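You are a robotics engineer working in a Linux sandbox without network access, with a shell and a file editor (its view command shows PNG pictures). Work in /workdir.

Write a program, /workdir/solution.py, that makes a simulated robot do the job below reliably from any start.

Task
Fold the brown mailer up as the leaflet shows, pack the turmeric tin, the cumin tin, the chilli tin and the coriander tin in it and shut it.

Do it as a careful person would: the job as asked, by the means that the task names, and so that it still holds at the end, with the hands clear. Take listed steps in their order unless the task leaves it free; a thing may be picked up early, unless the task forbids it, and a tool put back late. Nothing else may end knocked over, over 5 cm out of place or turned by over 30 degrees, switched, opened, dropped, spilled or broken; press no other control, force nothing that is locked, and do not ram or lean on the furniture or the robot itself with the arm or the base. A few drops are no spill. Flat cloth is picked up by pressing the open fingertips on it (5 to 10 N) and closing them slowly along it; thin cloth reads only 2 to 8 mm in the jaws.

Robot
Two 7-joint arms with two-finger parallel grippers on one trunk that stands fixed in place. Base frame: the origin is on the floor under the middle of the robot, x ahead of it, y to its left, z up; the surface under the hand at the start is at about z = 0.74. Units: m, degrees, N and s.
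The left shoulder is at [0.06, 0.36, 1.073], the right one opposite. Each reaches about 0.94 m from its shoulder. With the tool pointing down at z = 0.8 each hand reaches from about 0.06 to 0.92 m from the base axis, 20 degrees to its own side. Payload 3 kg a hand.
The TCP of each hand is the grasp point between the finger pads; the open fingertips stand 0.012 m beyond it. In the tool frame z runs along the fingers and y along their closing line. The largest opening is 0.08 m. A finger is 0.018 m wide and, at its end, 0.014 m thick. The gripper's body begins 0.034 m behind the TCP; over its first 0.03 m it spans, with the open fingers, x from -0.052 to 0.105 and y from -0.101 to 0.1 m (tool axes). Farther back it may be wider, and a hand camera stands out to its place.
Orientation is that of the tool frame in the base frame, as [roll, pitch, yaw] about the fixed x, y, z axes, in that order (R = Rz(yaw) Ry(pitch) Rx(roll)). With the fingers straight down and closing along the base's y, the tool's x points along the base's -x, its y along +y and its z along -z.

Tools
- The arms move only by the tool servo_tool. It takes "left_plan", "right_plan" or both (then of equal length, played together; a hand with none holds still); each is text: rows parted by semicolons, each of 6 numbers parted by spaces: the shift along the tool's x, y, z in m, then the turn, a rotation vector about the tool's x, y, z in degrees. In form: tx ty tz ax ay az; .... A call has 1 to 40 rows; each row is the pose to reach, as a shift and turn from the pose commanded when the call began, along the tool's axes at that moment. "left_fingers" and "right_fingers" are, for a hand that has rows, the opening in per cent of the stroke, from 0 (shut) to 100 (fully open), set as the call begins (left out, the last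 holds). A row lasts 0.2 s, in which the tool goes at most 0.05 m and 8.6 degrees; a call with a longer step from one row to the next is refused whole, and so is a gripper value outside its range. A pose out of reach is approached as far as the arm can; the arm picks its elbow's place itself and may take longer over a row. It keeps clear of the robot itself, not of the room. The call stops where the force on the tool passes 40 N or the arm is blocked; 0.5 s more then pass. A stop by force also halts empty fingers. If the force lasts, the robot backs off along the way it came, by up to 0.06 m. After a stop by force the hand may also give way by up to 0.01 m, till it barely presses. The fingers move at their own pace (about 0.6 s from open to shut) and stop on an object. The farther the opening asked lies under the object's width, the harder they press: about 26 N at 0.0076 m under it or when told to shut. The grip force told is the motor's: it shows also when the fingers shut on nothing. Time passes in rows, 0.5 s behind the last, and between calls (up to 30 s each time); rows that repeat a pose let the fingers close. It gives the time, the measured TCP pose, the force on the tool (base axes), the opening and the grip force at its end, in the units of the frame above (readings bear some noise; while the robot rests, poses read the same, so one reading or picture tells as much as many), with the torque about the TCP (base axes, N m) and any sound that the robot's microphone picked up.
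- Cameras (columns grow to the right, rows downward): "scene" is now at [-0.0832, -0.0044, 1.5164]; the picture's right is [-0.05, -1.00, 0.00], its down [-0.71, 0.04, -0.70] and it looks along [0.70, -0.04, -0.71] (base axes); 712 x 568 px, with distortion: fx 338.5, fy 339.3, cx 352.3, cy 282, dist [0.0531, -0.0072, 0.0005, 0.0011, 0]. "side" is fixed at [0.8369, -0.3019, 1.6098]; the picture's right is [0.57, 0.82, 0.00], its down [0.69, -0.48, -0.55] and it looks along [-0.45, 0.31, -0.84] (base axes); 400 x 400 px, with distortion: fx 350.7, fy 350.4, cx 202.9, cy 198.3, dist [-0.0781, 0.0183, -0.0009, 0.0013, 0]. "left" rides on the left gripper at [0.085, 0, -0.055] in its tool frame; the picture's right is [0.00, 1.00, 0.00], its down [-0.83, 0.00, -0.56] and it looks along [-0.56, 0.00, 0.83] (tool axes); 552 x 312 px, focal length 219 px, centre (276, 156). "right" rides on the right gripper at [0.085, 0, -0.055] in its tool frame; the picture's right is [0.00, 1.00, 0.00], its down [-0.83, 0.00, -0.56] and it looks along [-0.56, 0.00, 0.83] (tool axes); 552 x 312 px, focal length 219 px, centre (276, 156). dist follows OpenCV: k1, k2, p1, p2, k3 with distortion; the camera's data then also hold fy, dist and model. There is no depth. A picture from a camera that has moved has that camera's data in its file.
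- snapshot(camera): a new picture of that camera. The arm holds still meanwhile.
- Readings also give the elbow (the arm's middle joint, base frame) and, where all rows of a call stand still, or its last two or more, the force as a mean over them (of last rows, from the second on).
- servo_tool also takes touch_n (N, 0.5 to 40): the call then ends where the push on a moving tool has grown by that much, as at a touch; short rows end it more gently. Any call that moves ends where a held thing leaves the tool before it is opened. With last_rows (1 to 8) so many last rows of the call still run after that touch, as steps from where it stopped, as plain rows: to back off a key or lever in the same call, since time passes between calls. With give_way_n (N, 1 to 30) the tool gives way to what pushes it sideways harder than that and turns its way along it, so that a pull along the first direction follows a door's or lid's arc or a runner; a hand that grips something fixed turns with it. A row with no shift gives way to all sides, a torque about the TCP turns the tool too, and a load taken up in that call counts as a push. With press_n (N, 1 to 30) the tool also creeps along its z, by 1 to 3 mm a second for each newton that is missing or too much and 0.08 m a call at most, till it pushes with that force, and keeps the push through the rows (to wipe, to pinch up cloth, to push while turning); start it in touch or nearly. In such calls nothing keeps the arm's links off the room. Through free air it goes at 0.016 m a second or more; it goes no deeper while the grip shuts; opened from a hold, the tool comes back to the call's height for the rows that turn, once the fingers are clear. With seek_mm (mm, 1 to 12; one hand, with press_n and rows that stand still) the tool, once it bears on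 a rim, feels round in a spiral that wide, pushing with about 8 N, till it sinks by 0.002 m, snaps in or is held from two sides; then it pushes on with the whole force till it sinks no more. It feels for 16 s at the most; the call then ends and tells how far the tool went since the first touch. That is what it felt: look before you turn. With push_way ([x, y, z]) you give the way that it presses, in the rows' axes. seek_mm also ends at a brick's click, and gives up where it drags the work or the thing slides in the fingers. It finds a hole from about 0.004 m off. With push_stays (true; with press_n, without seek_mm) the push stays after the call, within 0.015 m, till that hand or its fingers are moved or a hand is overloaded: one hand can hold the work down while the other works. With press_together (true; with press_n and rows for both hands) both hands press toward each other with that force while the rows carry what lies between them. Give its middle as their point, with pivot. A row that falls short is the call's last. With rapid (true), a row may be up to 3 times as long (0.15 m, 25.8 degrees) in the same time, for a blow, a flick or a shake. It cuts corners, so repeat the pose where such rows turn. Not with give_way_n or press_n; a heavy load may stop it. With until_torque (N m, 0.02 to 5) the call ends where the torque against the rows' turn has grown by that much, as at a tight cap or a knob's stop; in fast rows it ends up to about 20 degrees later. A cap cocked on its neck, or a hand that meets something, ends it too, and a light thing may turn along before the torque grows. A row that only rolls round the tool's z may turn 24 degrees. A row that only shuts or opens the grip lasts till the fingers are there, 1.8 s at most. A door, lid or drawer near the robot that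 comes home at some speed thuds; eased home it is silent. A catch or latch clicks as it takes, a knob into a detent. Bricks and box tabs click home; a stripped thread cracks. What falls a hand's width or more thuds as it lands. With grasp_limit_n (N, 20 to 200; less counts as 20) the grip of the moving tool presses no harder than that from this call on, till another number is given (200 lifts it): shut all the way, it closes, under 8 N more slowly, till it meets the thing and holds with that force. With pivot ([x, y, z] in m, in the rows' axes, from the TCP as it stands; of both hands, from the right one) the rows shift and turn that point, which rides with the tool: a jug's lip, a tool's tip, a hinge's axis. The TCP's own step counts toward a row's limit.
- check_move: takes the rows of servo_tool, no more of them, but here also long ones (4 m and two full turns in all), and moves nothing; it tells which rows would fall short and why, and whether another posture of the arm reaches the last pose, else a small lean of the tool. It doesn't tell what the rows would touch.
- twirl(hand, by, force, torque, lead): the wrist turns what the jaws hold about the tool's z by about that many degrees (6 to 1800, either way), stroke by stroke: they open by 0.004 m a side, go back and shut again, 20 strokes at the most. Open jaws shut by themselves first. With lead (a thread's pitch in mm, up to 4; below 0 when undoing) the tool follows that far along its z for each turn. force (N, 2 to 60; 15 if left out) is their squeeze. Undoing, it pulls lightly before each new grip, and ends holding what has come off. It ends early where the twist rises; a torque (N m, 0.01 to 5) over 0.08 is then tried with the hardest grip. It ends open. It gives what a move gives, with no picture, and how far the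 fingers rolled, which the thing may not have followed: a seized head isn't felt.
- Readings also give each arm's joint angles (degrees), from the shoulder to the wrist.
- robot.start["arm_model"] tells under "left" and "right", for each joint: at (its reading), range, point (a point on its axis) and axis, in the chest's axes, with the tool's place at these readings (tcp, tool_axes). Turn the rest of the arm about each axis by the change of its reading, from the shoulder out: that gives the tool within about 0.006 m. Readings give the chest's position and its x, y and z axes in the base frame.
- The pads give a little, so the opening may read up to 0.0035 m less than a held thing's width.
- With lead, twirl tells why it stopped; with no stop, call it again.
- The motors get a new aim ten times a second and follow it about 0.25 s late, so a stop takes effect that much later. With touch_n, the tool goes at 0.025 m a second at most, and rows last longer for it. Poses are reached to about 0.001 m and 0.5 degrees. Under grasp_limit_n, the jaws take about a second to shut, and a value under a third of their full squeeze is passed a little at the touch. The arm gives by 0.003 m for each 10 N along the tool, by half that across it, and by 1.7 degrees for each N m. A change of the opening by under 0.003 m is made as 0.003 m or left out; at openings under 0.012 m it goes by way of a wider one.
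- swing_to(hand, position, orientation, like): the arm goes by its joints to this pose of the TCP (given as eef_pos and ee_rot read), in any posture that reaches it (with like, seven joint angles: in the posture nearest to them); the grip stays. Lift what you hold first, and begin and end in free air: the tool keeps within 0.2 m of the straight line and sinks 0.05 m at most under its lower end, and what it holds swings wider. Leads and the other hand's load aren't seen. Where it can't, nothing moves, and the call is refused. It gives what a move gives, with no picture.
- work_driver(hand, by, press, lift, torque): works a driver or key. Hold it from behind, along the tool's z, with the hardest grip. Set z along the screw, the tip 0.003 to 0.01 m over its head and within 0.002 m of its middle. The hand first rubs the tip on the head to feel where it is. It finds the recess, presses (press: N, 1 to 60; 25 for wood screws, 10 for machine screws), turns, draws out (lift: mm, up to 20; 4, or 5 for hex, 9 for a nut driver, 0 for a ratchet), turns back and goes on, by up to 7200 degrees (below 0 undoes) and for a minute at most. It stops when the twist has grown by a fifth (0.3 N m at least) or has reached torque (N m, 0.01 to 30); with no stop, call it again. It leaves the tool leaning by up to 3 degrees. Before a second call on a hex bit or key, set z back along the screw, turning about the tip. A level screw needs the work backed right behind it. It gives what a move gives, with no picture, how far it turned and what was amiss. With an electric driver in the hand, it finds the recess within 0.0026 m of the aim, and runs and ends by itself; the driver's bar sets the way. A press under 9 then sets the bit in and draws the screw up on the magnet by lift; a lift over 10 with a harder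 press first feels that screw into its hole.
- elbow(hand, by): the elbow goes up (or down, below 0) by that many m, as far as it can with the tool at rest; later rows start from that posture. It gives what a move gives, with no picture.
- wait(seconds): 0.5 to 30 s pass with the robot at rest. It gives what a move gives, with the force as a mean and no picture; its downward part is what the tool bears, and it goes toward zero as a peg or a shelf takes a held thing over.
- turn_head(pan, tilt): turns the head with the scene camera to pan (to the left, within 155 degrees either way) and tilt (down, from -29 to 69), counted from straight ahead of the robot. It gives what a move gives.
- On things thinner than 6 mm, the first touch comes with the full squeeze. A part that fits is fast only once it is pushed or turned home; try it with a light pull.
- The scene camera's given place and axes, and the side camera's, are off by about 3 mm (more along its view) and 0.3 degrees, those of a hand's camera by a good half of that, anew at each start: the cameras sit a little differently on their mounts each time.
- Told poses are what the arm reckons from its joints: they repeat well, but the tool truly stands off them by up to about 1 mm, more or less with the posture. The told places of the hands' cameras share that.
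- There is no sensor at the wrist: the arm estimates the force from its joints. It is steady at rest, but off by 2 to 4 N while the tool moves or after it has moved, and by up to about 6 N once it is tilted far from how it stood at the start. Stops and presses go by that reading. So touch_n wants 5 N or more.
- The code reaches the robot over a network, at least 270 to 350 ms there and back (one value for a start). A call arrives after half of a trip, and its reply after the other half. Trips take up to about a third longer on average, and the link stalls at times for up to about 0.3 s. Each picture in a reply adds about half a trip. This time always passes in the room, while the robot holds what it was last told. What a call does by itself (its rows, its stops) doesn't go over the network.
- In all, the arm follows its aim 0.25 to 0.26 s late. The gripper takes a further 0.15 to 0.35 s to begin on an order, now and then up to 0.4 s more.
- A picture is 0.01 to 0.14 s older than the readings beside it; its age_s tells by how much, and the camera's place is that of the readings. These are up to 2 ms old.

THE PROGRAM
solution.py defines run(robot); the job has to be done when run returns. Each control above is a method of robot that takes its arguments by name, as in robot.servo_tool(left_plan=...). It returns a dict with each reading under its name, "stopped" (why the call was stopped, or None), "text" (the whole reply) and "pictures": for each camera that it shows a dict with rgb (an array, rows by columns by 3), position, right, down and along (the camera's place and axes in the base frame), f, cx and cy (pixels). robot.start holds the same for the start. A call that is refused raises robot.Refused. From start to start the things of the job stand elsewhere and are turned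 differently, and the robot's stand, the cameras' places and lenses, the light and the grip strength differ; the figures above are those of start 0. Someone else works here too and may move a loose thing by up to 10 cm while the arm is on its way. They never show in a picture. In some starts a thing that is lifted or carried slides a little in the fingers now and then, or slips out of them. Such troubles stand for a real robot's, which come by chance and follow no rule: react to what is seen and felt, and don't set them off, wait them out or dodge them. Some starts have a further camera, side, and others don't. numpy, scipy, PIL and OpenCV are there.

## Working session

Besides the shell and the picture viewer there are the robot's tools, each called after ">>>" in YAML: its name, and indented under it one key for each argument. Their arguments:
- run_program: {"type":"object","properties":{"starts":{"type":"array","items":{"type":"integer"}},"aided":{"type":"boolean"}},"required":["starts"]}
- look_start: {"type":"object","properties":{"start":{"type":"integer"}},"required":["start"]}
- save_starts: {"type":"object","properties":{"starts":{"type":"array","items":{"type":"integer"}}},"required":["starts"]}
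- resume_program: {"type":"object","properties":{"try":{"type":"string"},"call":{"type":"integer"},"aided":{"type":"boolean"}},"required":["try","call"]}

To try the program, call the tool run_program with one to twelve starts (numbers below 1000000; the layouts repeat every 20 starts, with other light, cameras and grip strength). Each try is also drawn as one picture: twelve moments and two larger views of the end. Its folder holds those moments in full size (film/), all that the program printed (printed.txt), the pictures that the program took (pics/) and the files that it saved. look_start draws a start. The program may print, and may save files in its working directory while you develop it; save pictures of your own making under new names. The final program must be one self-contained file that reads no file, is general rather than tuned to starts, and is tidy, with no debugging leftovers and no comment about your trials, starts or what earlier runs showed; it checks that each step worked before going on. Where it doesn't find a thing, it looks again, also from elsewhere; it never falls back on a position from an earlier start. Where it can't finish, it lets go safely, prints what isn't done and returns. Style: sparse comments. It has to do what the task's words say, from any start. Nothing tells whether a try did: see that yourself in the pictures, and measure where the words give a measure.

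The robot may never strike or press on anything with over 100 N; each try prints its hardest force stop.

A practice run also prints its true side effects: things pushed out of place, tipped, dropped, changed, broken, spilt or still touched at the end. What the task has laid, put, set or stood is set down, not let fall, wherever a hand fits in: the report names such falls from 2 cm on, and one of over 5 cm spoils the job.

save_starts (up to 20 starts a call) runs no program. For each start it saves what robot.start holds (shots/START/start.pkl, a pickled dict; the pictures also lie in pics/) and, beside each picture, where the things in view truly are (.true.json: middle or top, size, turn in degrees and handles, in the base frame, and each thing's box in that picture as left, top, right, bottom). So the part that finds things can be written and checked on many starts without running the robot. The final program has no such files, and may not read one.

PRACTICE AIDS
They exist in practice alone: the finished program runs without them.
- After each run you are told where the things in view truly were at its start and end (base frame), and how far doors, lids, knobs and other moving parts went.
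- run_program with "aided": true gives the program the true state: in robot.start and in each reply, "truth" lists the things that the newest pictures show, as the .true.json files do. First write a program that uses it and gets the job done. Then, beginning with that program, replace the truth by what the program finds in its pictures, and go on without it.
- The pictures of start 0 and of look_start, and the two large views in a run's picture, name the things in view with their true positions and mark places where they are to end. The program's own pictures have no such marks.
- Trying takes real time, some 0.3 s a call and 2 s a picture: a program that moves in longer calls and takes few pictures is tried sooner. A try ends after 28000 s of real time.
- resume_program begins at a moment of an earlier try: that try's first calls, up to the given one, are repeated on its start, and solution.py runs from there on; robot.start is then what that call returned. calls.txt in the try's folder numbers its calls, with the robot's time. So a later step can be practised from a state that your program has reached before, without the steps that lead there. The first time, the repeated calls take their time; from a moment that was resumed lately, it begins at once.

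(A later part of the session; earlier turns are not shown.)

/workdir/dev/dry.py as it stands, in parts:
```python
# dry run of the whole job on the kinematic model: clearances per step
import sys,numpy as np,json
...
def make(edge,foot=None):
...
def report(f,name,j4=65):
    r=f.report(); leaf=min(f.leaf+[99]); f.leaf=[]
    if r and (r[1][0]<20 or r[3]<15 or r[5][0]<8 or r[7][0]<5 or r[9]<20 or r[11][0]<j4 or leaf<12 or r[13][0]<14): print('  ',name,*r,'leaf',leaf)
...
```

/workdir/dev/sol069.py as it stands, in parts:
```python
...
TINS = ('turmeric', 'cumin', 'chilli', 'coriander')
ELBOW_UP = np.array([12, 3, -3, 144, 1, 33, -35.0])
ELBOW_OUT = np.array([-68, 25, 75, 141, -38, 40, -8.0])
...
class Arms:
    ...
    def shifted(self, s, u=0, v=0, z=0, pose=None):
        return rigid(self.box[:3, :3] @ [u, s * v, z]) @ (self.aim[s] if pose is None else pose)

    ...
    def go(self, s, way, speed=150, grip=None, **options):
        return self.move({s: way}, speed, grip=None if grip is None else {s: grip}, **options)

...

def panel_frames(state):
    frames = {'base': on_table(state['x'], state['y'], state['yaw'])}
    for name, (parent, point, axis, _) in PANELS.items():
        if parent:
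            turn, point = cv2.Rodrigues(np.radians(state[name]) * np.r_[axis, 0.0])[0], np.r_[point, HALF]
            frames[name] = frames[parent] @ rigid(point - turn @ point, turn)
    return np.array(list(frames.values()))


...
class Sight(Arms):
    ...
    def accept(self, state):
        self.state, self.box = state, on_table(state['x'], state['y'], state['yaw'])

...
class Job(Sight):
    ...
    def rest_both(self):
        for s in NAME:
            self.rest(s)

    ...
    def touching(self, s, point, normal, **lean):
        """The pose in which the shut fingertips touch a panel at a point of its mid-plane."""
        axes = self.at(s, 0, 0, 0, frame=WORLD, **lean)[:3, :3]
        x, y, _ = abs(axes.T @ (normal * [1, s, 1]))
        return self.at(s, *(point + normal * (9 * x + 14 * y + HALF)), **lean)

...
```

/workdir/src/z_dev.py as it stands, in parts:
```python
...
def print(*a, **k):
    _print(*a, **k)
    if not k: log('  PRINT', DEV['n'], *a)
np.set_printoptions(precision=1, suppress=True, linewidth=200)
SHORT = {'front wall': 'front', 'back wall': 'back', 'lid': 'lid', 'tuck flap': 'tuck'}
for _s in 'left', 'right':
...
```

```bash
cd /workdir/dev && cat > w1.py <<'E'
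from dry import *
import cv2,itertools
g=G; f,j=make(234); st={**j.state,**{k:90 for k in g['PANELS']},'lid':3,'tuck flap':55,'x':467,'y':0,'yaw':0}; j.accept(st); j.left_posture=g['ELBOW_UP']
def pts(st,skip=()):
    out=[]
    for (n,p),F in zip(g['PANELS'].items(),g['panel_frames'](st)):
        if n in skip: continue
        sh=np.float32(p[3]); lo,hi=sh.min(0),sh.max(0)
        q=[(u,v,1.3,1) for u in np.linspace(lo[0],hi[0],14) for v in np.linspace(lo[1],hi[1],16) if cv2.pointPolygonTest(sh,(float(u),float(v)),False)>=0]
        out.append(np.array(q)@F[:3].T)
    return np.concatenate(out)
P={a:pts({**st,'right lid wing':a+(-15)}) for a in(125,75)}
P={a:pts(st,['right lid wing']) for a in(125,75)}
def at(a,z,**lean):
    r=38; return j.touching(1,np.array([51-r*g['sin'](a),-82.2-r*g['cos'](a),z]),np.array([-g['cos'](a),g['sin'](a),0]),**lean)
res=[]
for out,back,yaw,z in itertools.product((30,45,60,75),(-40,-30,-20,-10,0),(-30,0,30,60,90),(110,122)):
    res.append((round(min(g['clearance'](at(a,z,out=out,back=back,yaw=yaw),0,P[a]) for a in P)),out,back,yaw,z))
res.sort(reverse=True)
for c,out,back,yaw,z in res[:14]:
    j.rest_both(); f.report(); k=dict(out=out,back=back,yaw=yaw); a=at(125,z,**k)
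    j.go(1,[j.shifted(1,-30,200,40,a),j.shifted(1,-30,20,20,a),a,at(75,z,**k)]); print(c,out,back,yaw,z,*f.report())
E
python3 w1.py
```

```text
1 75 -40 30 122 arms (116, 'body', 'body') stand 189 joint (-11, 5, 'l') table (53, 'body') wall 79 j4 (136, 'l') j6 (14, 'l')
-2 75 -40 30 110 arms (118, 'body', 'body') stand 180 joint (-10, 5, 'l') table (41, 'body') wall 79 j4 (135, 'l') j6 (13, 'l')
-3 60 -40 0 122 arms (105, 'body', 'body') stand 217 joint (-18, 5, 'l') table (56, 'body') wall 79 j4 (132, 'l') j6 (11, 'l')
-4 45 -40 0 110 arms (84, 'body', 'body') stand 211 joint (-31, 5, 'l') table (68, 'body') wall 79 j4 (126, 'l') j6 (7, 'l')
-5 60 -40 0 110 arms (106, 'body', 'body') stand 211 joint (-17, 5, 'l') table (44, 'body') wall 79 j4 (131, 'l') j6 (11, 'l')
-7 75 -30 0 122 arms (131, 'body', 'body') stand 221 joint (4, 5, 'l') table (38, 'body') wall 79 j4 (134, 'l') j6 (19, 'l')
-8 75 -40 0 122 arms (127, 'body', 'body') stand 189 joint (-12, 5, 'l') table (36, 'body') wall 79 j4 (136, 'l') j6 (14, 'l')
-9 75 -30 30 110 arms (124, 'body', 'body') stand 204 joint (5, 5, 'l') table (41, 'body') wall 79 j4 (133, 'l') j6 (19, 'l')
-9 60 -30 0 122 arms (109, 'body', 'body') stand 225 joint (1, 5, 'l') table (60, 'body') wall 79 j4 (129, 'l') j6 (17, 'l')
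-9 60 -30 0 110 arms (109, 'body', 'body') stand 218 joint (1, 5, 'l') table (48, 'body') wall 79 j4 (129, 'l') j6 (17, 'l')
-9 30 -40 30 122 arms (78, 'body', 'body') stand 217 joint (-56, 5, 'l') table (86, 'cam') wall 79 j4 (123, 'l') j6 (0, 'l')
-10 75 -30 30 122 arms (122, 'body', 'body') stand 209 joint (4, 5, 'l') table (53, 'body') wall 79 j4 (134, 'l') j6 (20, 'l')
-10 75 -30 0 110 arms (131, 'body', 'body') stand 213 joint (4, 5, 'l') table (26, 'body') wall 79 j4 (134, 'l') j6 (19, 'l')
-10 60 -40 30 110 arms (101, 'body', 'body') stand 202 joint (-18, 5, 'l') table (54, 'cam') wall 79 j4 (131, 'l') j6 (11, 'l')
```

```bash
cd /workdir && wc -l src/*.py && cat src/a_core.py
```

```text
  190 src/a_core.py
  315 src/b_model.py
   93 src/b_sight.py
  695 src/c_steps.py
  107 src/z_dev.py
 1400 total
"""Folds the mailer, packs the four tins and shuts the lid.

Lengths are in mm and angles in degrees. The mailer's frame has its origin on the table under
the middle of the base: u runs toward the lid, v sideways (toward the hand in question), z up.
"""
from itertools import product

import cv2
import numpy as np
from numpy.linalg import inv, norm
from scipy.ndimage import maximum_filter1d
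from scipy.optimize import linear_sum_assignment
from scipy.spatial import ConvexHull
from scipy.spatial.transform import Rotation

L, R = 1, -1
NAME = {L: 'left', R: 'right'}
TABLE = 740.0
TIP = 12.4
HALF = 1.3
TINS = ('turmeric', 'cumin', 'chilli', 'coriander')
ELBOW_UP = np.array([12, 3, -3, 144, 1, 33, -35.0])
ELBOW_OUT = np.array([-68, 25, 75, 141, -38, 40, -8.0])


class Trouble(Exception):
    """A step did not go as planned."""


def sin(a):
    return np.sin(np.radians(a))


def cos(a):
    return np.cos(np.radians(a))


def rot(axis, angle):
    return Rotation.from_euler(axis, angle, degrees=True).as_matrix()


def rigid(shift, turn=np.eye(3)):
    pose = np.eye(4)
    pose[:3, :3], pose[:3, 3] = turn, shift
    return pose


def on_table(x, y, yaw=0):
    return rigid([x, y, TABLE], rot('z', yaw))


def heading(frame):
    return np.degrees(np.arctan2(frame[1, 0], frame[0, 0]))


def raised(pose, height):
    return rigid([0, 0, height]) @ pose


WORLD = on_table(0, 0)
DOWN = rot('y', 180)


def split(s, pose):
    """A hand's pose as place, lean and yaw; the yaw is unwrapped within the wrist's range."""
    turn = pose[:3, :3] @ DOWN.T
    lean = np.cross([0, 0, 1], turn[:, 2])
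    lean *= np.arctan2(norm(lean), turn[2, 2]) / max(norm(lean), 1e-9)
    yaw = heading(Rotation.from_rotvec(-lean).as_matrix() @ turn)
    return np.r_[pose[:3, 3], np.degrees(lean[:2]), (130 - s * yaw) % 360 - 130]


def join(s, q):
    lean = Rotation.from_rotvec([q[3], q[4], 0], degrees=True).as_matrix()
    return rigid(q[:3], lean @ rot('z', -s * q[5]) @ DOWN)


class Arms:
    """Both arms, moved along lists of poses."""

    def __init__(self, robot):
        self.robot, self.reply = robot, robot.start
        self.aim = {s: self.pose(s) for s in NAME}
        self.box = WORLD
        self.clicks = 0

    def pose(self, s):
        turn = Rotation.from_euler('xyz', self.reply[NAME[s] + '_ee_rot'], degrees=True)
        return rigid(np.array(self.reply[NAME[s] + '_eef_pos']) * 1000, turn.as_matrix())

    def width(self, s):
        return self.reply[NAME[s] + '_width'] * 1000

    def tip_height(self, s):
        return self.pose(s)[2, 3] - TABLE - TIP

    def at(self, s, u, v, z, out=0, back=0, yaw=0, tip=(0, 0), frame=None):
        """The pose that puts a point of the fingertips' plane at (u, v, z).

        The hand leans out to its own side and back toward the lid. At yaw 0 its camera is toward
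        the robot, at 90 outward; tip is then (toward the camera, toward the lid).
        """
        turn = rot('x', -s * out) @ rot('y', back) @ rot('z', -s * yaw) @ DOWN
        place = np.array([u, s * v, z]) - turn @ [tip[0], s * tip[1], TIP]
        return (self.box if frame is None else frame) @ rigid(place, turn)

    def shifted(self, s, u=0, v=0, z=0, pose=None):
        return rigid(self.box[:3, :3] @ [u, s * v, z]) @ (self.aim[s] if pose is None else pose)

    def over(self, s, goal, height):
        """A way to the goal that crosses no lower than this height of the TCP."""
        return [raised(p, max(0, TABLE + height - p[2, 3])) for p in (self.aim[s], goal)] + [goal]

    def rows(self, s, way, speed, turn):
        rows, here = [], split(s, self.aim[s])
        for pose in way if isinstance(way, list) else [way]:
            step = split(s, pose) - here
            seconds = max(norm(step[:3]) / speed, (norm(step[3:5]) + abs(step[5])) / turn)
            count = max(1, int(np.ceil(seconds / 0.2 - 1e-6)))
            rows += [join(s, here + step * (i + 1) / count) for i in range(count)]
            here = here + step
        return rows

    def plan(self, s, rows):
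        steps = [inv(self.aim[s]) @ pose for pose in rows]
        steps = [[*d[:3, 3] / 1000, *Rotation.from_matrix(d[:3, :3]).as_rotvec(True)] for d in steps]
        return '; '.join(' '.join(f'{x:.5f}' for x in step) for step in steps)

    def call(self, tool, **arguments):
        try:
            reply = getattr(self.robot, tool)(**arguments)
        except self.robot.Refused as refusal:
            raise Trouble(f'a move was refused ({refusal})')
        self.reply = {**self.reply, **reply}
        self.clicks += str(reply.get('heard')).count('click')
        return reply

    def move(self, ways, speed=150, turn=40, grip=None, hold=0, soft=False, **options):
        """Plays the ways together. A stop raises Trouble or, if soft, gives False."""
        rows = {s: self.rows(s, way, speed, turn) for s, way in ways.items()}
        count = max(map(len, rows.values())) + hold
        rows = {s: way + way[-1:] * (count - len(way)) for s, way in rows.items()}
        fingers = {NAME[s] + '_fingers': width / 0.8 for s, width in (grip or {}).items()}
        for first in range(0, count, 40):
            part = {s: way[first:first + 40] for s, way in rows.items()}
            plans = {NAME[s] + '_plan': self.plan(s, way) for s, way in part.items()}
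            reply = self.call('servo_tool', **plans, **fingers, **options)
            self.aim.update({s: way[-1] for s, way in part.items()})
            short = [s for s in rows if NAME[s] + ' hand out of reach' in reply['text']]
            if not (reply['stopped'] or short):
                continue
            meant = dict(self.aim)
            self.aim.update({s: self.pose(s) for s in (NAME if reply['stopped'] else short)})
            if soft:
                return False
            if short or 'held thing left' not in reply['stopped']:
                raise Trouble(reply['stopped'] or 'a pose was out of reach')
            # Card that slides off a finger stops the call too; go on from the nearest row.
            near = min(range(first, min(count, first + 40)), key=lambda i: sum(
                norm((rows[s][i] - self.aim[s])[:3, 3]) for s in rows))
            meant.update({s: way[near:] for s, way in rows.items()})
            return self.move(meant, speed, turn, grip, **options)
        return True

    def go(self, s, way, speed=150, grip=None, **options):
        return self.move({s: way}, speed, grip=None if grip is None else {s: grip}, **options)

    def jaws(self, s, width, hold=4):
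        self.go(s, self.aim[s], grip=width, hold=hold)

    def wait(self, seconds):
        self.call('wait', seconds=seconds)

    def settle(self, s, posture):
        """Brings a drifted elbow back, in stages so that the hand stays where it is."""
        place = (self.aim[s][:3, 3] / 1000).tolist()
        turn = Rotation.from_matrix(self.aim[s][:3, :3]).as_euler('xyz', degrees=True).tolist()
        joints = np.array(self.reply[NAME[s] + '_joint angles'])
        stages = int((max(*abs(posture - joints)[:3], abs(joints[4]) - 90) + 25) // 35)
        for i in range(stages):
            like = joints + (posture - joints) * (i + 1) / stages
            self.call('swing_to', hand=NAME[s], position=place, orientation=turn, like=like.tolist())
            if self.reply['stopped']:
                self.aim = {s: self.pose(s) for s in NAME}
                raise Trouble(self.reply['stopped'])

    def snapshot(self, camera):
        return self.call('snapshot', camera=camera)['pictures'][camera]
```

```bash
cd /workdir && cat src/b_model.py && cat dev/b.py && cat src/z_dev.py
```

```text
# The blank, laid flat: each panel's parent, a point and the axis of its crease, and its outline.

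def mirrored(half):
    return half + [(u, -v) for u, v in half[::-1]]


PANELS = {
    'base': (None, None, None, mirrored([(-54.2, 93.2), (54.2, 93.2)])),
    'front wall': ('base', (-54.2, 0), (0, 1),
                   mirrored([(-98.5, 4), (-108.5, 11), (-108.5, 89.9), (-54.2, 89.9)])),
    'back wall': ('base', (54.2, 0), (0, -1), mirrored([(54.2, 89.9), (109, 89.9)])),
    'lid': ('back wall', (109, 0), (0, -1), mirrored([(109, 82.2), (213.5, 82.2)])),
    'tuck flap': ('lid', (213.5, 0), (0, -1),
                  mirrored([(213.5, 77.3), (243, 77.3), (253, 73.5), (260, 65), (262.5, 55)])),
}
EAR = [(57, 89.9), (57, 139.4), (92, 139.4), (106, 114.5), (107, 89.9)]
TABS = [(51.7, 155.1), (49, 208.4), (37, 208.4), (36, 211.2), (20, 211.2), (19, 208.4)]
WING = [(113, 82.2), (113, 90), (122, 103), (138, 117), (157, 127.5), (191, 127.5), (206.5, 82.2)]
for side in NAME:
    for part, parent, outline in (
            ('front ear', 'front wall', [(-u, v) for u, v in EAR]),
            ('back ear', 'back wall', EAR),
            ('outer wall', 'base', [(55, 93.2), (55, 148.4), (-55, 148.4), (-55, 93.2)]),
            ('wall top', NAME[side] + ' outer wall', [(52, 148.4), (52, 155.1), (-52, 155.1), (-52, 148.4)]),
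            ('inner wall', NAME[side] + ' wall top', TABS + [(-u, v) for u, v in TABS[::-1]]),
            ('lid wing', 'lid', WING)):
        PANELS[f'{NAME[side]} {part}'] = (parent, (0, side * outline[0][1]), (side, 0),
                                          [(u, side * v) for u, v in outline])
SLOTS = [[(a * 17, b * 84), (a * 39.5, b * 84), (a * 39.5, b * 88.6), (a * 17, b * 88.6)]
         for a in (1, -1) for b in (1, -1)]


def edge_pieces():
    """Short pieces of every panel's rim, on both faces: panel, crease, ends and a point inside."""
    names, pieces = list(PANELS), []
    shapes = [np.float32(panel[3]) for panel in PANELS.values()]
    for i, shape in [*enumerate(shapes), *((0, np.float32(slot)) for slot in SLOTS)]:
        for a, b in zip(shape, np.roll(shape, 1, 0)):
            if norm(b - a) < 6:
                continue
            ends = np.linspace(a, b, max(1, round(norm(b - a) / 12)) + 1)
            for p, q in zip(ends, ends[1:]):
                middle, across = (p + q) / 2, np.array([a[1] - b[1], b[0] - a[0]]) / norm(b - a)
                across *= cv2.pointPolygonTest(shapes[i], (middle + across).tolist(), False)
                beyond = [j for j, other in enumerate(shapes) if j != i
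                          and cv2.pointPolygonTest(other, (middle - across / 2).tolist(), False) > 0]
                crease = names[max(i, beyond[0])] if beyond else None
                pieces += [(i, crease, [[*x, z, 1] for x in (p, q, middle + 5 * across)]) for z in (0, 2 * HALF)]
    owners, creases, points = zip(*pieces)
    return np.array(owners), creases, np.array(points)


OWNER, CREASE, PIECES = edge_pieces()
PLACE = {'x': 10, 'y': 10, 'yaw': 5}
HAND_CAMERA = rigid([85, 0, -55], rot('y', -34) @ rot('z', 90))
HULLS = [ConvexHull(panel[3]).equations for panel in PANELS.values()]


def panel_frames(state):
    frames = {'base': on_table(state['x'], state['y'], state['yaw'])}
    for name, (parent, point, axis, _) in PANELS.items():
        if parent:
            turn, point = cv2.Rodrigues(np.radians(state[name]) * np.r_[axis, 0.0])[0], np.r_[point, HALF]
            frames[name] = frames[parent] @ rigid(point - turn @ point, turn)
    return np.array(list(frames.values()))


def piece_points(state):
    return np.einsum('nij,nkj->nki', panel_frames(state)[OWNER, :3], PIECES)


def hidden(state, points, eye):
    """Which of the points a panel hides from the eye."""
    result = np.zeros(len(points), bool)
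    for frame, hull in zip(panel_frames(state), HULLS):
        local, local_eye = ((p - frame[:3, 3]) @ frame[:3, :3] - [0, 0, HALF] for p in (points, eye))
        share = local[:, 2] / (local[:, 2] - local_eye[2] + 1e-9)
        hit = local[:, :2] + share[:, None] * (local_eye[:2] - local[:, :2])
        result |= (share > 0) & (share < 1) & ((hit @ hull[:, :2].T + hull[:, 2]).max(1) < -0.05)
    return result


def table_grid(xs, ys, height=0):
    x, y = np.meshgrid(xs, ys, indexing='ij')
    return np.stack([x, y, np.full(x.shape, TABLE + height)], -1)


class View:
    """A picture, with its colours scaled so that wood grain and noise count little."""

    def __init__(self, camera, picture, width=None):
        self.camera, self.lens = camera, picture
        self.told = rigid(np.array(picture['position']) * 1000,
                          np.array([picture[k] for k in ('right', 'down', 'along')]).T)
        log = np.log(cv2.GaussianBlur(picture['rgb'].astype('f'), (0, 0), 0.7) + 6)
        self.clear = np.ones(log.shape[:2], 'f')
        if width is not None:
            self.mask_fingers(width)
        # Colour as redness, yellowness and brightness, counted from that of the table.
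        colour = log @ np.float32([[1, 0, 0], [-1, 1, 1], [0, -1, 0]])
        table = self.project({}, table_grid(range(400, 660, 10), range(-420, 421, 10)))
        table = self.read(colour, table)[self.read(self.clear, table) > 0.9]
        table = table if len(table) > 100 else colour.reshape(-1, 3)
        warmth = table[:, :2].sum(1)
        self.colour = colour - np.median(table[warmth >= np.median(warmth)], axis=0)
        self.pale = np.clip((-0.12 - self.colour[..., :2].sum(2)) / 0.18, 0, 1)
        self.brown = self.clear * (self.pale < 0.6) * (abs(self.colour[..., 0] - 0.1) < 0.3)
        steps = np.concatenate([np.gradient(log, axis=k)[self.brown > 0][::7] for k in (0, 1)])
        calm = steps = np.r_[steps, 0.01 * np.eye(3)]
        for _ in range(4):
            whiten = np.linalg.cholesky(inv(calm.T @ calm / len(calm) + 1e-7 * np.eye(3)))
            calm = steps[norm(steps @ whiten, axis=1) < 3.2]
        self.plain = (log @ whiten).astype('f')

    def mask_fingers(self, width):
        tool = self.told @ inv(HAND_CAMERA)
        for s in NAME:
            for slices in (((14, 17), (-5, 17)), ((-5, 17), (-45, 36))):
                corners = [[x, s * (width / 2 + y), z, 1] for z, thick in slices
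                           for x in (-11, 11) for y in (-2, thick)]
                pixels = self.project({}, np.array(corners) @ tool[:3].T).astype(np.int32)
                cv2.fillConvexPoly(self.clear, cv2.convexHull(pixels), 0)

    def pose(self, state):
        """The camera's frame, with the error of its mount taken out."""
        mount = np.array([state.get((self.camera, i), 0.0) for i in range(6)])
        return self.told @ rigid(mount[:3], cv2.Rodrigues(np.radians(mount[3:]))[0])

    def project(self, state, points):
        pose, lens = self.pose(state), self.lens
        x, y, z = np.moveaxis((points - pose[:3, 3]) @ pose[:3, :3], -1, 0)
        x, y = (np.where(z > 1, np.clip(c / np.maximum(z, 1), -1.8, 1.8), 1.8) for c in (x, y))
        k1, k2, p1, p2, k3 = lens.get('dist', np.zeros(5))
        r = x * x + y * y
        gain = 1 + r * (k1 + r * (k2 + r * k3))
        x, y = x * gain + 2 * p1 * x * y + p2 * (r + 2 * x * x), y * gain + p1 * (r + 2 * y * y) + 2 * p2 * x * y
        return np.stack([lens['cx'] + lens['f'] * x, lens['cy'] + lens.get('fy', lens['f']) * y], -1)

    @staticmethod
    def read(image, pixels, border=cv2.BORDER_CONSTANT):
        flat = pixels.reshape(len(pixels), -1, 2).astype('f')
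        values = cv2.remap(image, flat, None, cv2.INTER_LINEAR, borderMode=border)
        return values.reshape(pixels.shape[:-1] + image.shape[2:])


class Edges:
    """The pieces that a view should show, and how much edge it shows at offsets across each."""

    def __init__(self, view, state, reach, among=True):
        self.view, self.offsets = view, np.arange(-reach, reach + 0.1, 0.5)
        index = np.flatnonzero(np.array([crease is None or state[crease] > 35 for crease in CREASE]) & among)
        points = piece_points(state)[index]
        pixels = view.project(state, points)
        along, middle = pixels[:, 1] - pixels[:, 0], pixels[:, :2].mean(1)
        length = norm(along, axis=1) + 1e-9
        shown = ((middle > 3) & (middle < np.array(view.clear.shape[::-1]) - 4)).all(1) & (length > 1.5)
        shown &= ~hidden(state, points[:, :2].mean(1), view.pose(state)[:3, 3])
        self.index, self.middle = index[shown], middle[shown]
        self.normal = (along[:, ::-1] * [1, -1] / length[:, None])[shown]
        # The edges of a panel seen edge-on fall together and must not count twice.
        spread = abs(((pixels[shown, 2] - self.middle) * self.normal).sum(1)) / length[shown]
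        self.weight = np.minimum(length[shown] / 8, 1) * np.clip(10 * spread, 0.35, 1)
        self.match = self.card = np.zeros((len(self.index), len(self.offsets)))
        if not len(self.index):
            return
        across = np.arange(-reach - 0.5, reach + 0.6, 0.5)[:, None] * self.normal[:, None]
        spots = self.middle[:, None] + np.linspace(-0.4, 0.4, 5)[:, None] * along[shown, None]
        colours = view.read(view.plain, spots[:, :, None] + across[:, None], cv2.BORDER_REPLICATE).mean(1)
        strength = ((colours[:, 2:] - colours[:, :-2]) ** 2).sum(2)
        # Where the panel's own side of the edge isn't brown, the robot is in the way.
        self.card = (view.read(view.brown, pixels[shown, 2, None] + across[:, 1:-1])
                     * view.read(view.clear, self.middle[:, None] + across[:, 1:-1])) > 0.9
        self.match = np.where(self.card, strength / (strength + 9), 0.25)

    def slopes(self, state, nudges):
        """Pixels across each piece for each unit of the nudged parameters."""
        shifts = [((self.view.project(other, points[self.index]) - self.middle) * self.normal).sum(1)
                  for other, points in nudges]
        return (np.array(shifts[1:]) - shifts[0]).T / 0.1

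    def score(self, shifts=0, blur=1):
        match = maximum_filter1d(self.match, 2 * blur + 1, axis=1) - 0.3 - 0.04 * blur
        column = np.rint(2 * (shifts - self.offsets[0])).astype(int).clip(0, len(self.offsets) - 1)
        return match[np.arange(len(match)), column] @ self.weight


def nudged(state, keys):
    states = [state] + [{**state, k: state[k] + 0.1} for k in keys]
    return [(other, piece_points(other)[:, :2].mean(1)) for other in states]


def support(views, state):
    """How well the edges seen bear the state out: about 0.1 by chance and 0.5 where it is right."""
    edges = [Edges(view, state, 1) for view in views]
    return sum(e.score() for e in edges) / (30 + sum(e.card[:, 2] @ e.weight for e in edges))


def slide(views, state, span, turn):
    """The best place for the mailer on a grid around its present one, and the score there."""
    steps = np.linspace(-1, 1, 13)
    changes = np.stack(np.meshgrid(span * steps, span * steps, turn * steps), -1).reshape(-1, 3)
    total, nudges = 0, nudged(state, PLACE)
    for view in views:
        scale = view.lens['f'] / max(150, norm(view.told[:3, 3] - [state['x'], state['y'], TABLE]))
        edges = Edges(view, state, round(2.2 * span * scale))
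        total = total + edges.score(changes @ edges.slopes(state, nudges).T, round(span * scale / 5))
    best = changes[np.argmax(total - 0.01 * norm(changes, axis=1))]
    return total.max(), {**state, **{k: state[k] + d for k, d in zip(PLACE, best)}}


def scan(views, state, name):
    """The state with the best angle for one crease."""
    family = [name]
    for child, panel in PANELS.items():
        family += [child] * (panel[0] in family)
    among = np.isin(OWNER, [list(PANELS).index(k) for k in family])

    angles = np.r_[state[name], -15:125:1.5 if name in ('back wall', 'lid') else 3.5]
    total = -np.minimum(abs(angles - state[name]), 30) / 10
    for view in views:
        tries = [Edges(view, {**state, name: angle}, 1.5, among) for angle in angles]
        scores, weights = np.array([(e.score(0, 3), e.card[:, 3] @ e.weight) for e in tries]).T
        total += scores - weights * max(0, scores.sum() / (weights.sum() + 1))
    return {**state, name: angles[total.argmax()]}


def refine(views, state, spread, widths=(2.5, 1.8, 1.2, 0.9, 0.9)):
    """Draws the model's edges onto those seen. spread: the free parameters and how far each may be off."""
    start, state = state, dict(state)
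    for width in widths:
        matrix = np.diag([1 / x ** 2 for x in spread.values()])
        vector = matrix @ [start[k] - state[k] for k in spread]
        nudges = nudged(state, spread)
        for view in views:
            edges = Edges(view, state, round(3 * width))
            slopes = edges.slopes(state, nudges)
            bell = np.exp(-0.5 * (edges.offsets / width) ** 2)
            pull = edges.card * edges.match ** 3 * bell / bell.sum()
            weight = edges.weight / (pull.sum(1) + 0.05)
            matrix += slopes.T @ (slopes * (weight * pull.sum(1))[:, None])
            vector += slopes.T @ (weight * (pull @ edges.offsets))
        for k, step in zip(spread, np.linalg.solve(matrix, vector)):
            state[k] += 1.6 * step
    return state


def fit(views, state, loose=(), unknown=()):
    """Fits the mailer near its expected place. Loose creases may be a little off, unknown ones a lot."""
    state = slide(views, state, 18, 6)[1]
    for _ in range(2 if unknown else 1):
        state = refine(views, state, PLACE, (2.5, 1.8, 1.2))
        for name in unknown:
            state = scan(views, state, name)
        state = refine(views, state, {**PLACE, **dict.fromkeys(loose, 1.5)})
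    return state


def search(views, state, span, turn):
    """Looks for the mailer far and wide, in the first view, and checks the best places in all."""
    shifts, turns = np.arange(-span, span + 1, 40), np.arange(-turn, turn + 1, 15)
    found = [slide(views[:1], {**state, 'x': state['x'] + x, 'y': state['y'] + y, 'yaw': state['yaw'] + a}, 24, 9)
             for x in shifts for y in shifts for a in turns]
    found = [slide(views[:1], place, 12, 4) for _, place in sorted(found, key=lambda f: -f[0])[:30]]
    found = [fit(views, place) for _, place in sorted(found, key=lambda f: -f[0])[:6]]
    return max(found, key=lambda place: support(views, place))


def find_labels(views, state, xs, ys):
    """Places of the tins' pale round labels within these bounds, the likeliest first."""
    grid = table_grid(*(np.arange(low - 24, high + 24, 2) for low, high in (xs, ys)), 27)
    dx, dy = np.mgrid[-24:25:2, -24:25:2]
    radius, octant = np.hypot(dx, dy), np.arctan2(dy, dx) // (np.pi / 4) % 8
    kernels = [radius <= 13] + [(abs(radius - 20.5) < 2) & (octant == k) for k in range(8)]
    total = 0
    for view in views:
        pixels = view.project(state, grid)
        pale, seen = view.read(view.pale * view.clear, pixels), view.read(view.clear, pixels)
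        label = pale * np.clip(view.read(view.colour, pixels)[..., 2] + 1.1, 0, 1)
        disc = cv2.filter2D(label, -1, kernels[0] / kernels[0].sum())
        ring = np.sort([cv2.filter2D(np.maximum(pale, 0.7 - seen), -1, k / k.sum()) for k in kernels[1:]], 0)
        total = total + np.maximum(disc - ring[-3:].mean(0) - 0.25, 0)
    places, grid, total = [], grid[12:-12, 12:-12], total[12:-12, 12:-12]
    while total.max() > 0.25:
        near = norm(grid - grid.reshape(-1, 3)[total.argmax()], axis=2)
        weight = total ** 2 * (near < 9)
        places.append(np.tensordot(weight, grid[..., :2]) / weight.sum())
        total[near < 33] = 0
    return places


def tint(views, state, place):
    """How yellow, plain, red and green a tin's rim and side are."""
    turn = np.arange(0, 360, 15)
    rim = np.concatenate([np.c_[place + r * np.c_[cos(turn), sin(turn)], 0 * turn + TABLE + z]
                          for r, z in ((18, 26), (20, 18))])
    colours = [view.read(view.colour, pixels)[view.read(view.clear - view.pale, pixels) > 0.9]
               for view in views for pixels in [view.project(state, rim)]]
    low, high = np.percentile(np.concatenate(colours + [np.zeros((1, 3))]), [15, 85], axis=0)
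    return [high[1] - 0.2, 0.1, high[0] - 0.15, -1.5 * low[0] - 0.1]


def find_table(views, state):
    """The x of the table's front edge and of the leaflet's foot; the y of the leaflet's ends and of the room's wall."""
    xs, ys = np.arange(195, 1000), np.arange(-700, 440, 4)
    pixels = [view.project(state, table_grid(xs, ys)) for view in views]
    shade = np.median([view.read(view.colour, p)[:, ys > -500, 2] for view, p in zip(views, pixels)], axis=0)
    edge = xs[np.median(shade[6:290] - shade[:284], axis=1).argmax() + 3]
    pale = np.min([view.read(view.pale, p) for view, p in zip(views, pixels)], axis=0)
    row = np.argmax((pale[:, abs(ys) < 470].mean(1) > 0.2) & (xs > edge + 380))
    band = np.convolve(pale[row + 4:row + 20].max(0) * (ys > -500), np.ones(105), 'same')
    middle = ys[band > band.max() - 3].mean()
    beyond = (pale[abs(xs - edge - 200) < 180].mean(0) > 0.6) & (ys < -500)
    return edge, xs[row], (middle - 215, middle + 215), ys[beyond].max(initial=ys[0])
#!/usr/bin/env python3
"""b.py sight|final [fine=a,b] [RUN CALL  (body of the resumed main on stdin; j is the job)]"""
import sys,glob,base64,textwrap
a=sys.argv[1:]; mode=a.pop(0); rd=lambda f:open('/workdir/src/'+f).read()
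src=rd('a_core.py')+rd('b_model.py')+rd('b_sight.py')+rd('c_steps.py')
if mode!='final':
    src+=rd('z_dev.py')
    if a and a[0].startswith('fine='): src+=f"DEV['fine']=set({a.pop(0)[5:].split(',')})\n"
    if a:
        d=glob.glob(f'/workdir/runs/{a[0]}*')[0]; blob=base64.b64encode(open(f'{d}/state{a[1]}.pkl','rb').read())
        src+=f"def run(robot):\n    j=resume(robot,{blob},{a[1]})\n    try:\n"+textwrap.indent(sys.stdin.read(),' '*8)+"    except Trouble as t: log('TROUBLE',t)\n    finish(j)\n"
compile(src,'s','exec'); open('/workdir/solution.py','w').write(src)


# ---- dev layer ----
import json, sys, functools
LOG = open('log.txt', 'w'); REC = open('rec.jsonl', 'w'); JOI = open('joints.jsonl', 'w'); _print = print
def log(*a): _print(*a, file=LOG, flush=True)
def print(*a, **k):
    _print(*a, **k)
    if not k: log('  PRINT', DEV['n'], *a)
np.set_printoptions(precision=1, suppress=True, linewidth=200)
SHORT = {'front wall': 'front', 'back wall': 'back', 'lid': 'lid', 'tuck flap': 'tuck'}
for _s in 'left', 'right':
    SHORT.update({f'{_s} {k}': _s[0] + v for k, v in {'front ear': 'fe', 'back ear': 'be', 'outer wall': 'ow', 'wall top': 'wt', 'inner wall': 'iw', 'lid wing': 'lw'}.items()})
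TRUE = {k: 0. for k in SHORT.values()}; TRUE_TINS = {}; THINGS = {}; FRESH = {}; SHOWN = dict(TRUE); DEV = dict(n=0, pic=0, f=0, depth=0, fine=set(), box=None)
PIV = {'': (0, 0), 'left outer wall': (0, 93.24), 'right outer wall': (0, -93.24), 'front wall': (-54.2, 0), 'back wall': (54.2, 0)}
def note(o):
    now = {t['name'].replace('brown mailer', '').strip(): t for t in o.get('truth', [])}
    THINGS.update(now)
    for k, t in now.items():
        FRESH[k] = DEV['n']
        if k in SHORT: TRUE[SHORT[k]] = t['now']
        if k.endswith(' tin'):
            p = np.array(t['centre']) * 1000; TRUE_TINS[k[:-4]] = p
def true_box(job):
    if '' not in THINGS: return job.box
    t = THINGS['']; ks = [k for k in PIV if FRESH.get(k, -9) >= FRESH[''] - 3]
    a = np.array([PIV[k] for k in ks]) @ [1, 1j]; c = np.array([THINGS[k].get('pivot', t['centre'])[:2] for k in ks]) @ [1000, 1000j]
    w = t['yaw'] + 90
    if len(ks) > 2: w = np.clip(np.degrees(np.angle(((c - c.mean()) * (a - a.mean()).conj()).sum())), w - .5, w + .5)
    p = c.mean() - np.exp(1j * np.radians(w)) * a.mean()
    return on_table(p.real, p.imag, w)
def xyw(F): return np.r_[F[:2, 3], heading(F)]
def changes():
    out = ' '.join(f'{k}={v:.0f}' + ('?' if FRESH.get([a for a in SHORT if SHORT[a] == k][0], 0) < DEV['n'] - 3 else '') for k, v in TRUE.items() if abs(v - SHOWN[k]) > 2.5)
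    SHOWN.update({k: v for k, v in TRUE.items() if abs(v - SHOWN[k]) > 2.5}); return out
def where():
    f = sys._getframe(2); out = []
    while f:
        if f.f_code.co_name in STEPS or f.f_code.co_name in ('rock',): out.append(f'{f.f_code.co_name}+{f.f_lineno - f.f_code.co_firstlineno}')
        f = f.f_back
    return out
_call = Arms.call
def call(self, tool, **a):
    DEV['n'] += 1; o = _call(self, tool, **a); note(o); w = where()
    F = {s: np.array(self.reply[NAME[s] + '_force']) for s in NAME}; DEV['f'] = max(DEV['f'], *map(norm, F.values()))
    if tool == 'snapshot':
        DEV['pic'] += 1
        print(json.dumps(dict(pic=DEV['pic'], n=DEV['n'], cam=a['camera'], where=w, box=xyw(true_box(self)).tolist(), tilt=THINGS.get('', {}).get('tilt'), prior=xyw(self.box).tolist(), angle=TRUE, tins={k: v.tolist() for k, v in TRUE_TINS.items()},
            reply={k: v for k, v in self.reply.items() if k.startswith(('left', 'right'))}), default=lambda x: np.array(x).tolist()), file=REC, flush=True)
    else: print(json.dumps(dict(n=DEV['n'], where=w, wall=getattr(self, 'wall', -530), **{k: v for k, v in self.reply.items() if k.startswith(('left', 'right'))}), default=lambda x: np.array(x).tolist()), file=JOI, flush=True)
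    bad = o.get('stopped') or 'out of reach' in o['text']
    if tool != 'snapshot' and (bad or o.get('heard') or (w and any(x.split('+')[0] in DEV['fine'] for x in w))):
        hs = [s for s in NAME if NAME[s] + '_plan' in a]; tab = ''
        if any('lock_side' in x for x in w) and hs and THINGS:
            q = np.cumsum([TRUE[NAME[hs[0]][0] + k] for k in ('ow', 'wt', 'iw')])
            tab = 'tab %.1f %.1f tip %.1f' % (93.24 + np.dot([55.15, 6.7, 56.1], cos(q)), 1.3 + np.dot([55.15, 6.7, 56.1], sin(q)), self.tip_height(hs[0]))
        log(f'   [{DEV["n"]}]', w[0] if w else '', *[f'{NAME[s][0]} F{np.round(F[s]).astype(int)} w{self.width(s):.1f}' for s in hs], tab, changes(), (o['stopped'] or '')[:110], 'SHORT' if 'out of reach' in o['text'] else '', o.get('heard') or '')
    return o
Arms.call = call
STEPS = 'survey grab park pack drag_to_edge raise_front take_front carry let_go bend_back push_back raise_back fold_ear roll_side prop_lid leave_lid lock_side fold_side pack_tins take_tuck fold_wing leave_wing crease_tuck fold_flaps pin_box shut_lid shut withdraw'.split()
QUIET = 'let_go leave_lid grab carry take_front prop_lid take_tuck pin_box leave_wing'.split()
def state(job):
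    return {k: v for k, v in vars(job).items() if k not in ('robot', 'reply') and not callable(v)}
def traced(name, fn):
    @functools.wraps(fn)
    def inner(self, *a, **k):
        import pickle
        n0 = DEV['n']; pickle.dump((state(self), TRUE, TRUE_TINS), open(f'state{n0}.pkl', 'wb')); DEV['f'] = 0
        try: return fn(self, *a, **k)
        finally:
            e = xyw(inv(self.box) @ true_box(self)); c = changes(); off = abs(e).max() > 1.4 and FRESH.get('', 0) >= DEV['n'] - 3
            if name not in QUIET or c or off:
                log(f'{n0}', name, *[NAME[x][0] if isinstance(x, int) and not isinstance(x, bool) and x in NAME else x for x in a[:2] if not isinstance(x, (list, tuple, float))], f't{self.reply["time"]:.0f}', f'F{DEV["f"]:.0f}' if DEV['f'] > 20 else '', f'off{e}' if off else '', c)
    return inner
for _n in STEPS:
    if hasattr(Job, _n): setattr(Job, _n, traced(_n, getattr(Job, _n)))
def resume(robot, blob, n):
    import pickle, base64
    st, tr, tt = pickle.loads(base64.b64decode(blob)); job = Job(robot); vars(job).update(st); TRUE.update(tr); SHOWN.update(tr); TRUE_TINS.update(tt); DEV['n'] = n; note(robot.start)
    return job
def finish(job):
    try: job.views()
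    except Exception: pass
    log('END', xyw(true_box(job)), ' '.join(f'{k}={v:.0f}' for k, v in TRUE.items()), {k[:3]: np.round((inv(true_box(job)) @ [*p, 1])[:3]).astype(int).tolist() for k, p in TRUE_TINS.items()})
_look = Sight.look; ERR = {}
def look(self, expected=()):
    before = self.box; import time; t = time.process_time()
    try: return _look(self, expected)
    finally:
        e = xyw(inv(self.box) @ true_box(self)) * bool(THINGS); d = xyw(inv(before) @ self.box); t = time.process_time() - t
        a = [f'{SHORT[k]}:{self.state[k]:.0f}' + (f'/{TRUE[SHORT[k]]:.0f}' if THINGS else '') for k in SHORT if k in dict(expected) or THINGS and abs(self.state[k] - TRUE[SHORT[k]] - ERR.get(k, 0)) > 6 and FRESH.get(k, 0) > DEV['n'] - 3 and not ERR.update({k: self.state[k] - TRUE[SHORT[k]]})]
        if a or abs(e).max() > 1.5 or t > 7 or abs(d).max() > 8 or self.usual < .35:
            log(f'<{DEV["n"]}', *a, f'err{e}' if abs(e).max() > 1.5 else '', f'moved{d}' if abs(d).max() > 8 else '', f'{t:.0f}s' if t > 7 else '', f's{self.usual:.2f}' if self.usual < .35 else '', '>')
Sight.look = look
_spot = Sight.spot_tins
def spot_tins(self, views):
    r = _spot(self, views); e = {k[:3]: round(norm(p - TRUE_TINS[k][:2])) for k, p in self.tins.items() if k in TRUE_TINS and norm(p - TRUE_TINS[k][:2]) > 3}
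    if e or not r: log(f'<{DEV["n"]} tins', len(self.tins), e, '>')
    return r
Sight.spot_tins = spot_tins
_work = Job.work
def work(self):
    note(self.reply)
    try: _work(self)
    except Trouble as t: log('TROUBLE', t); raise
    finally: finish(self)
Job.work = work
```

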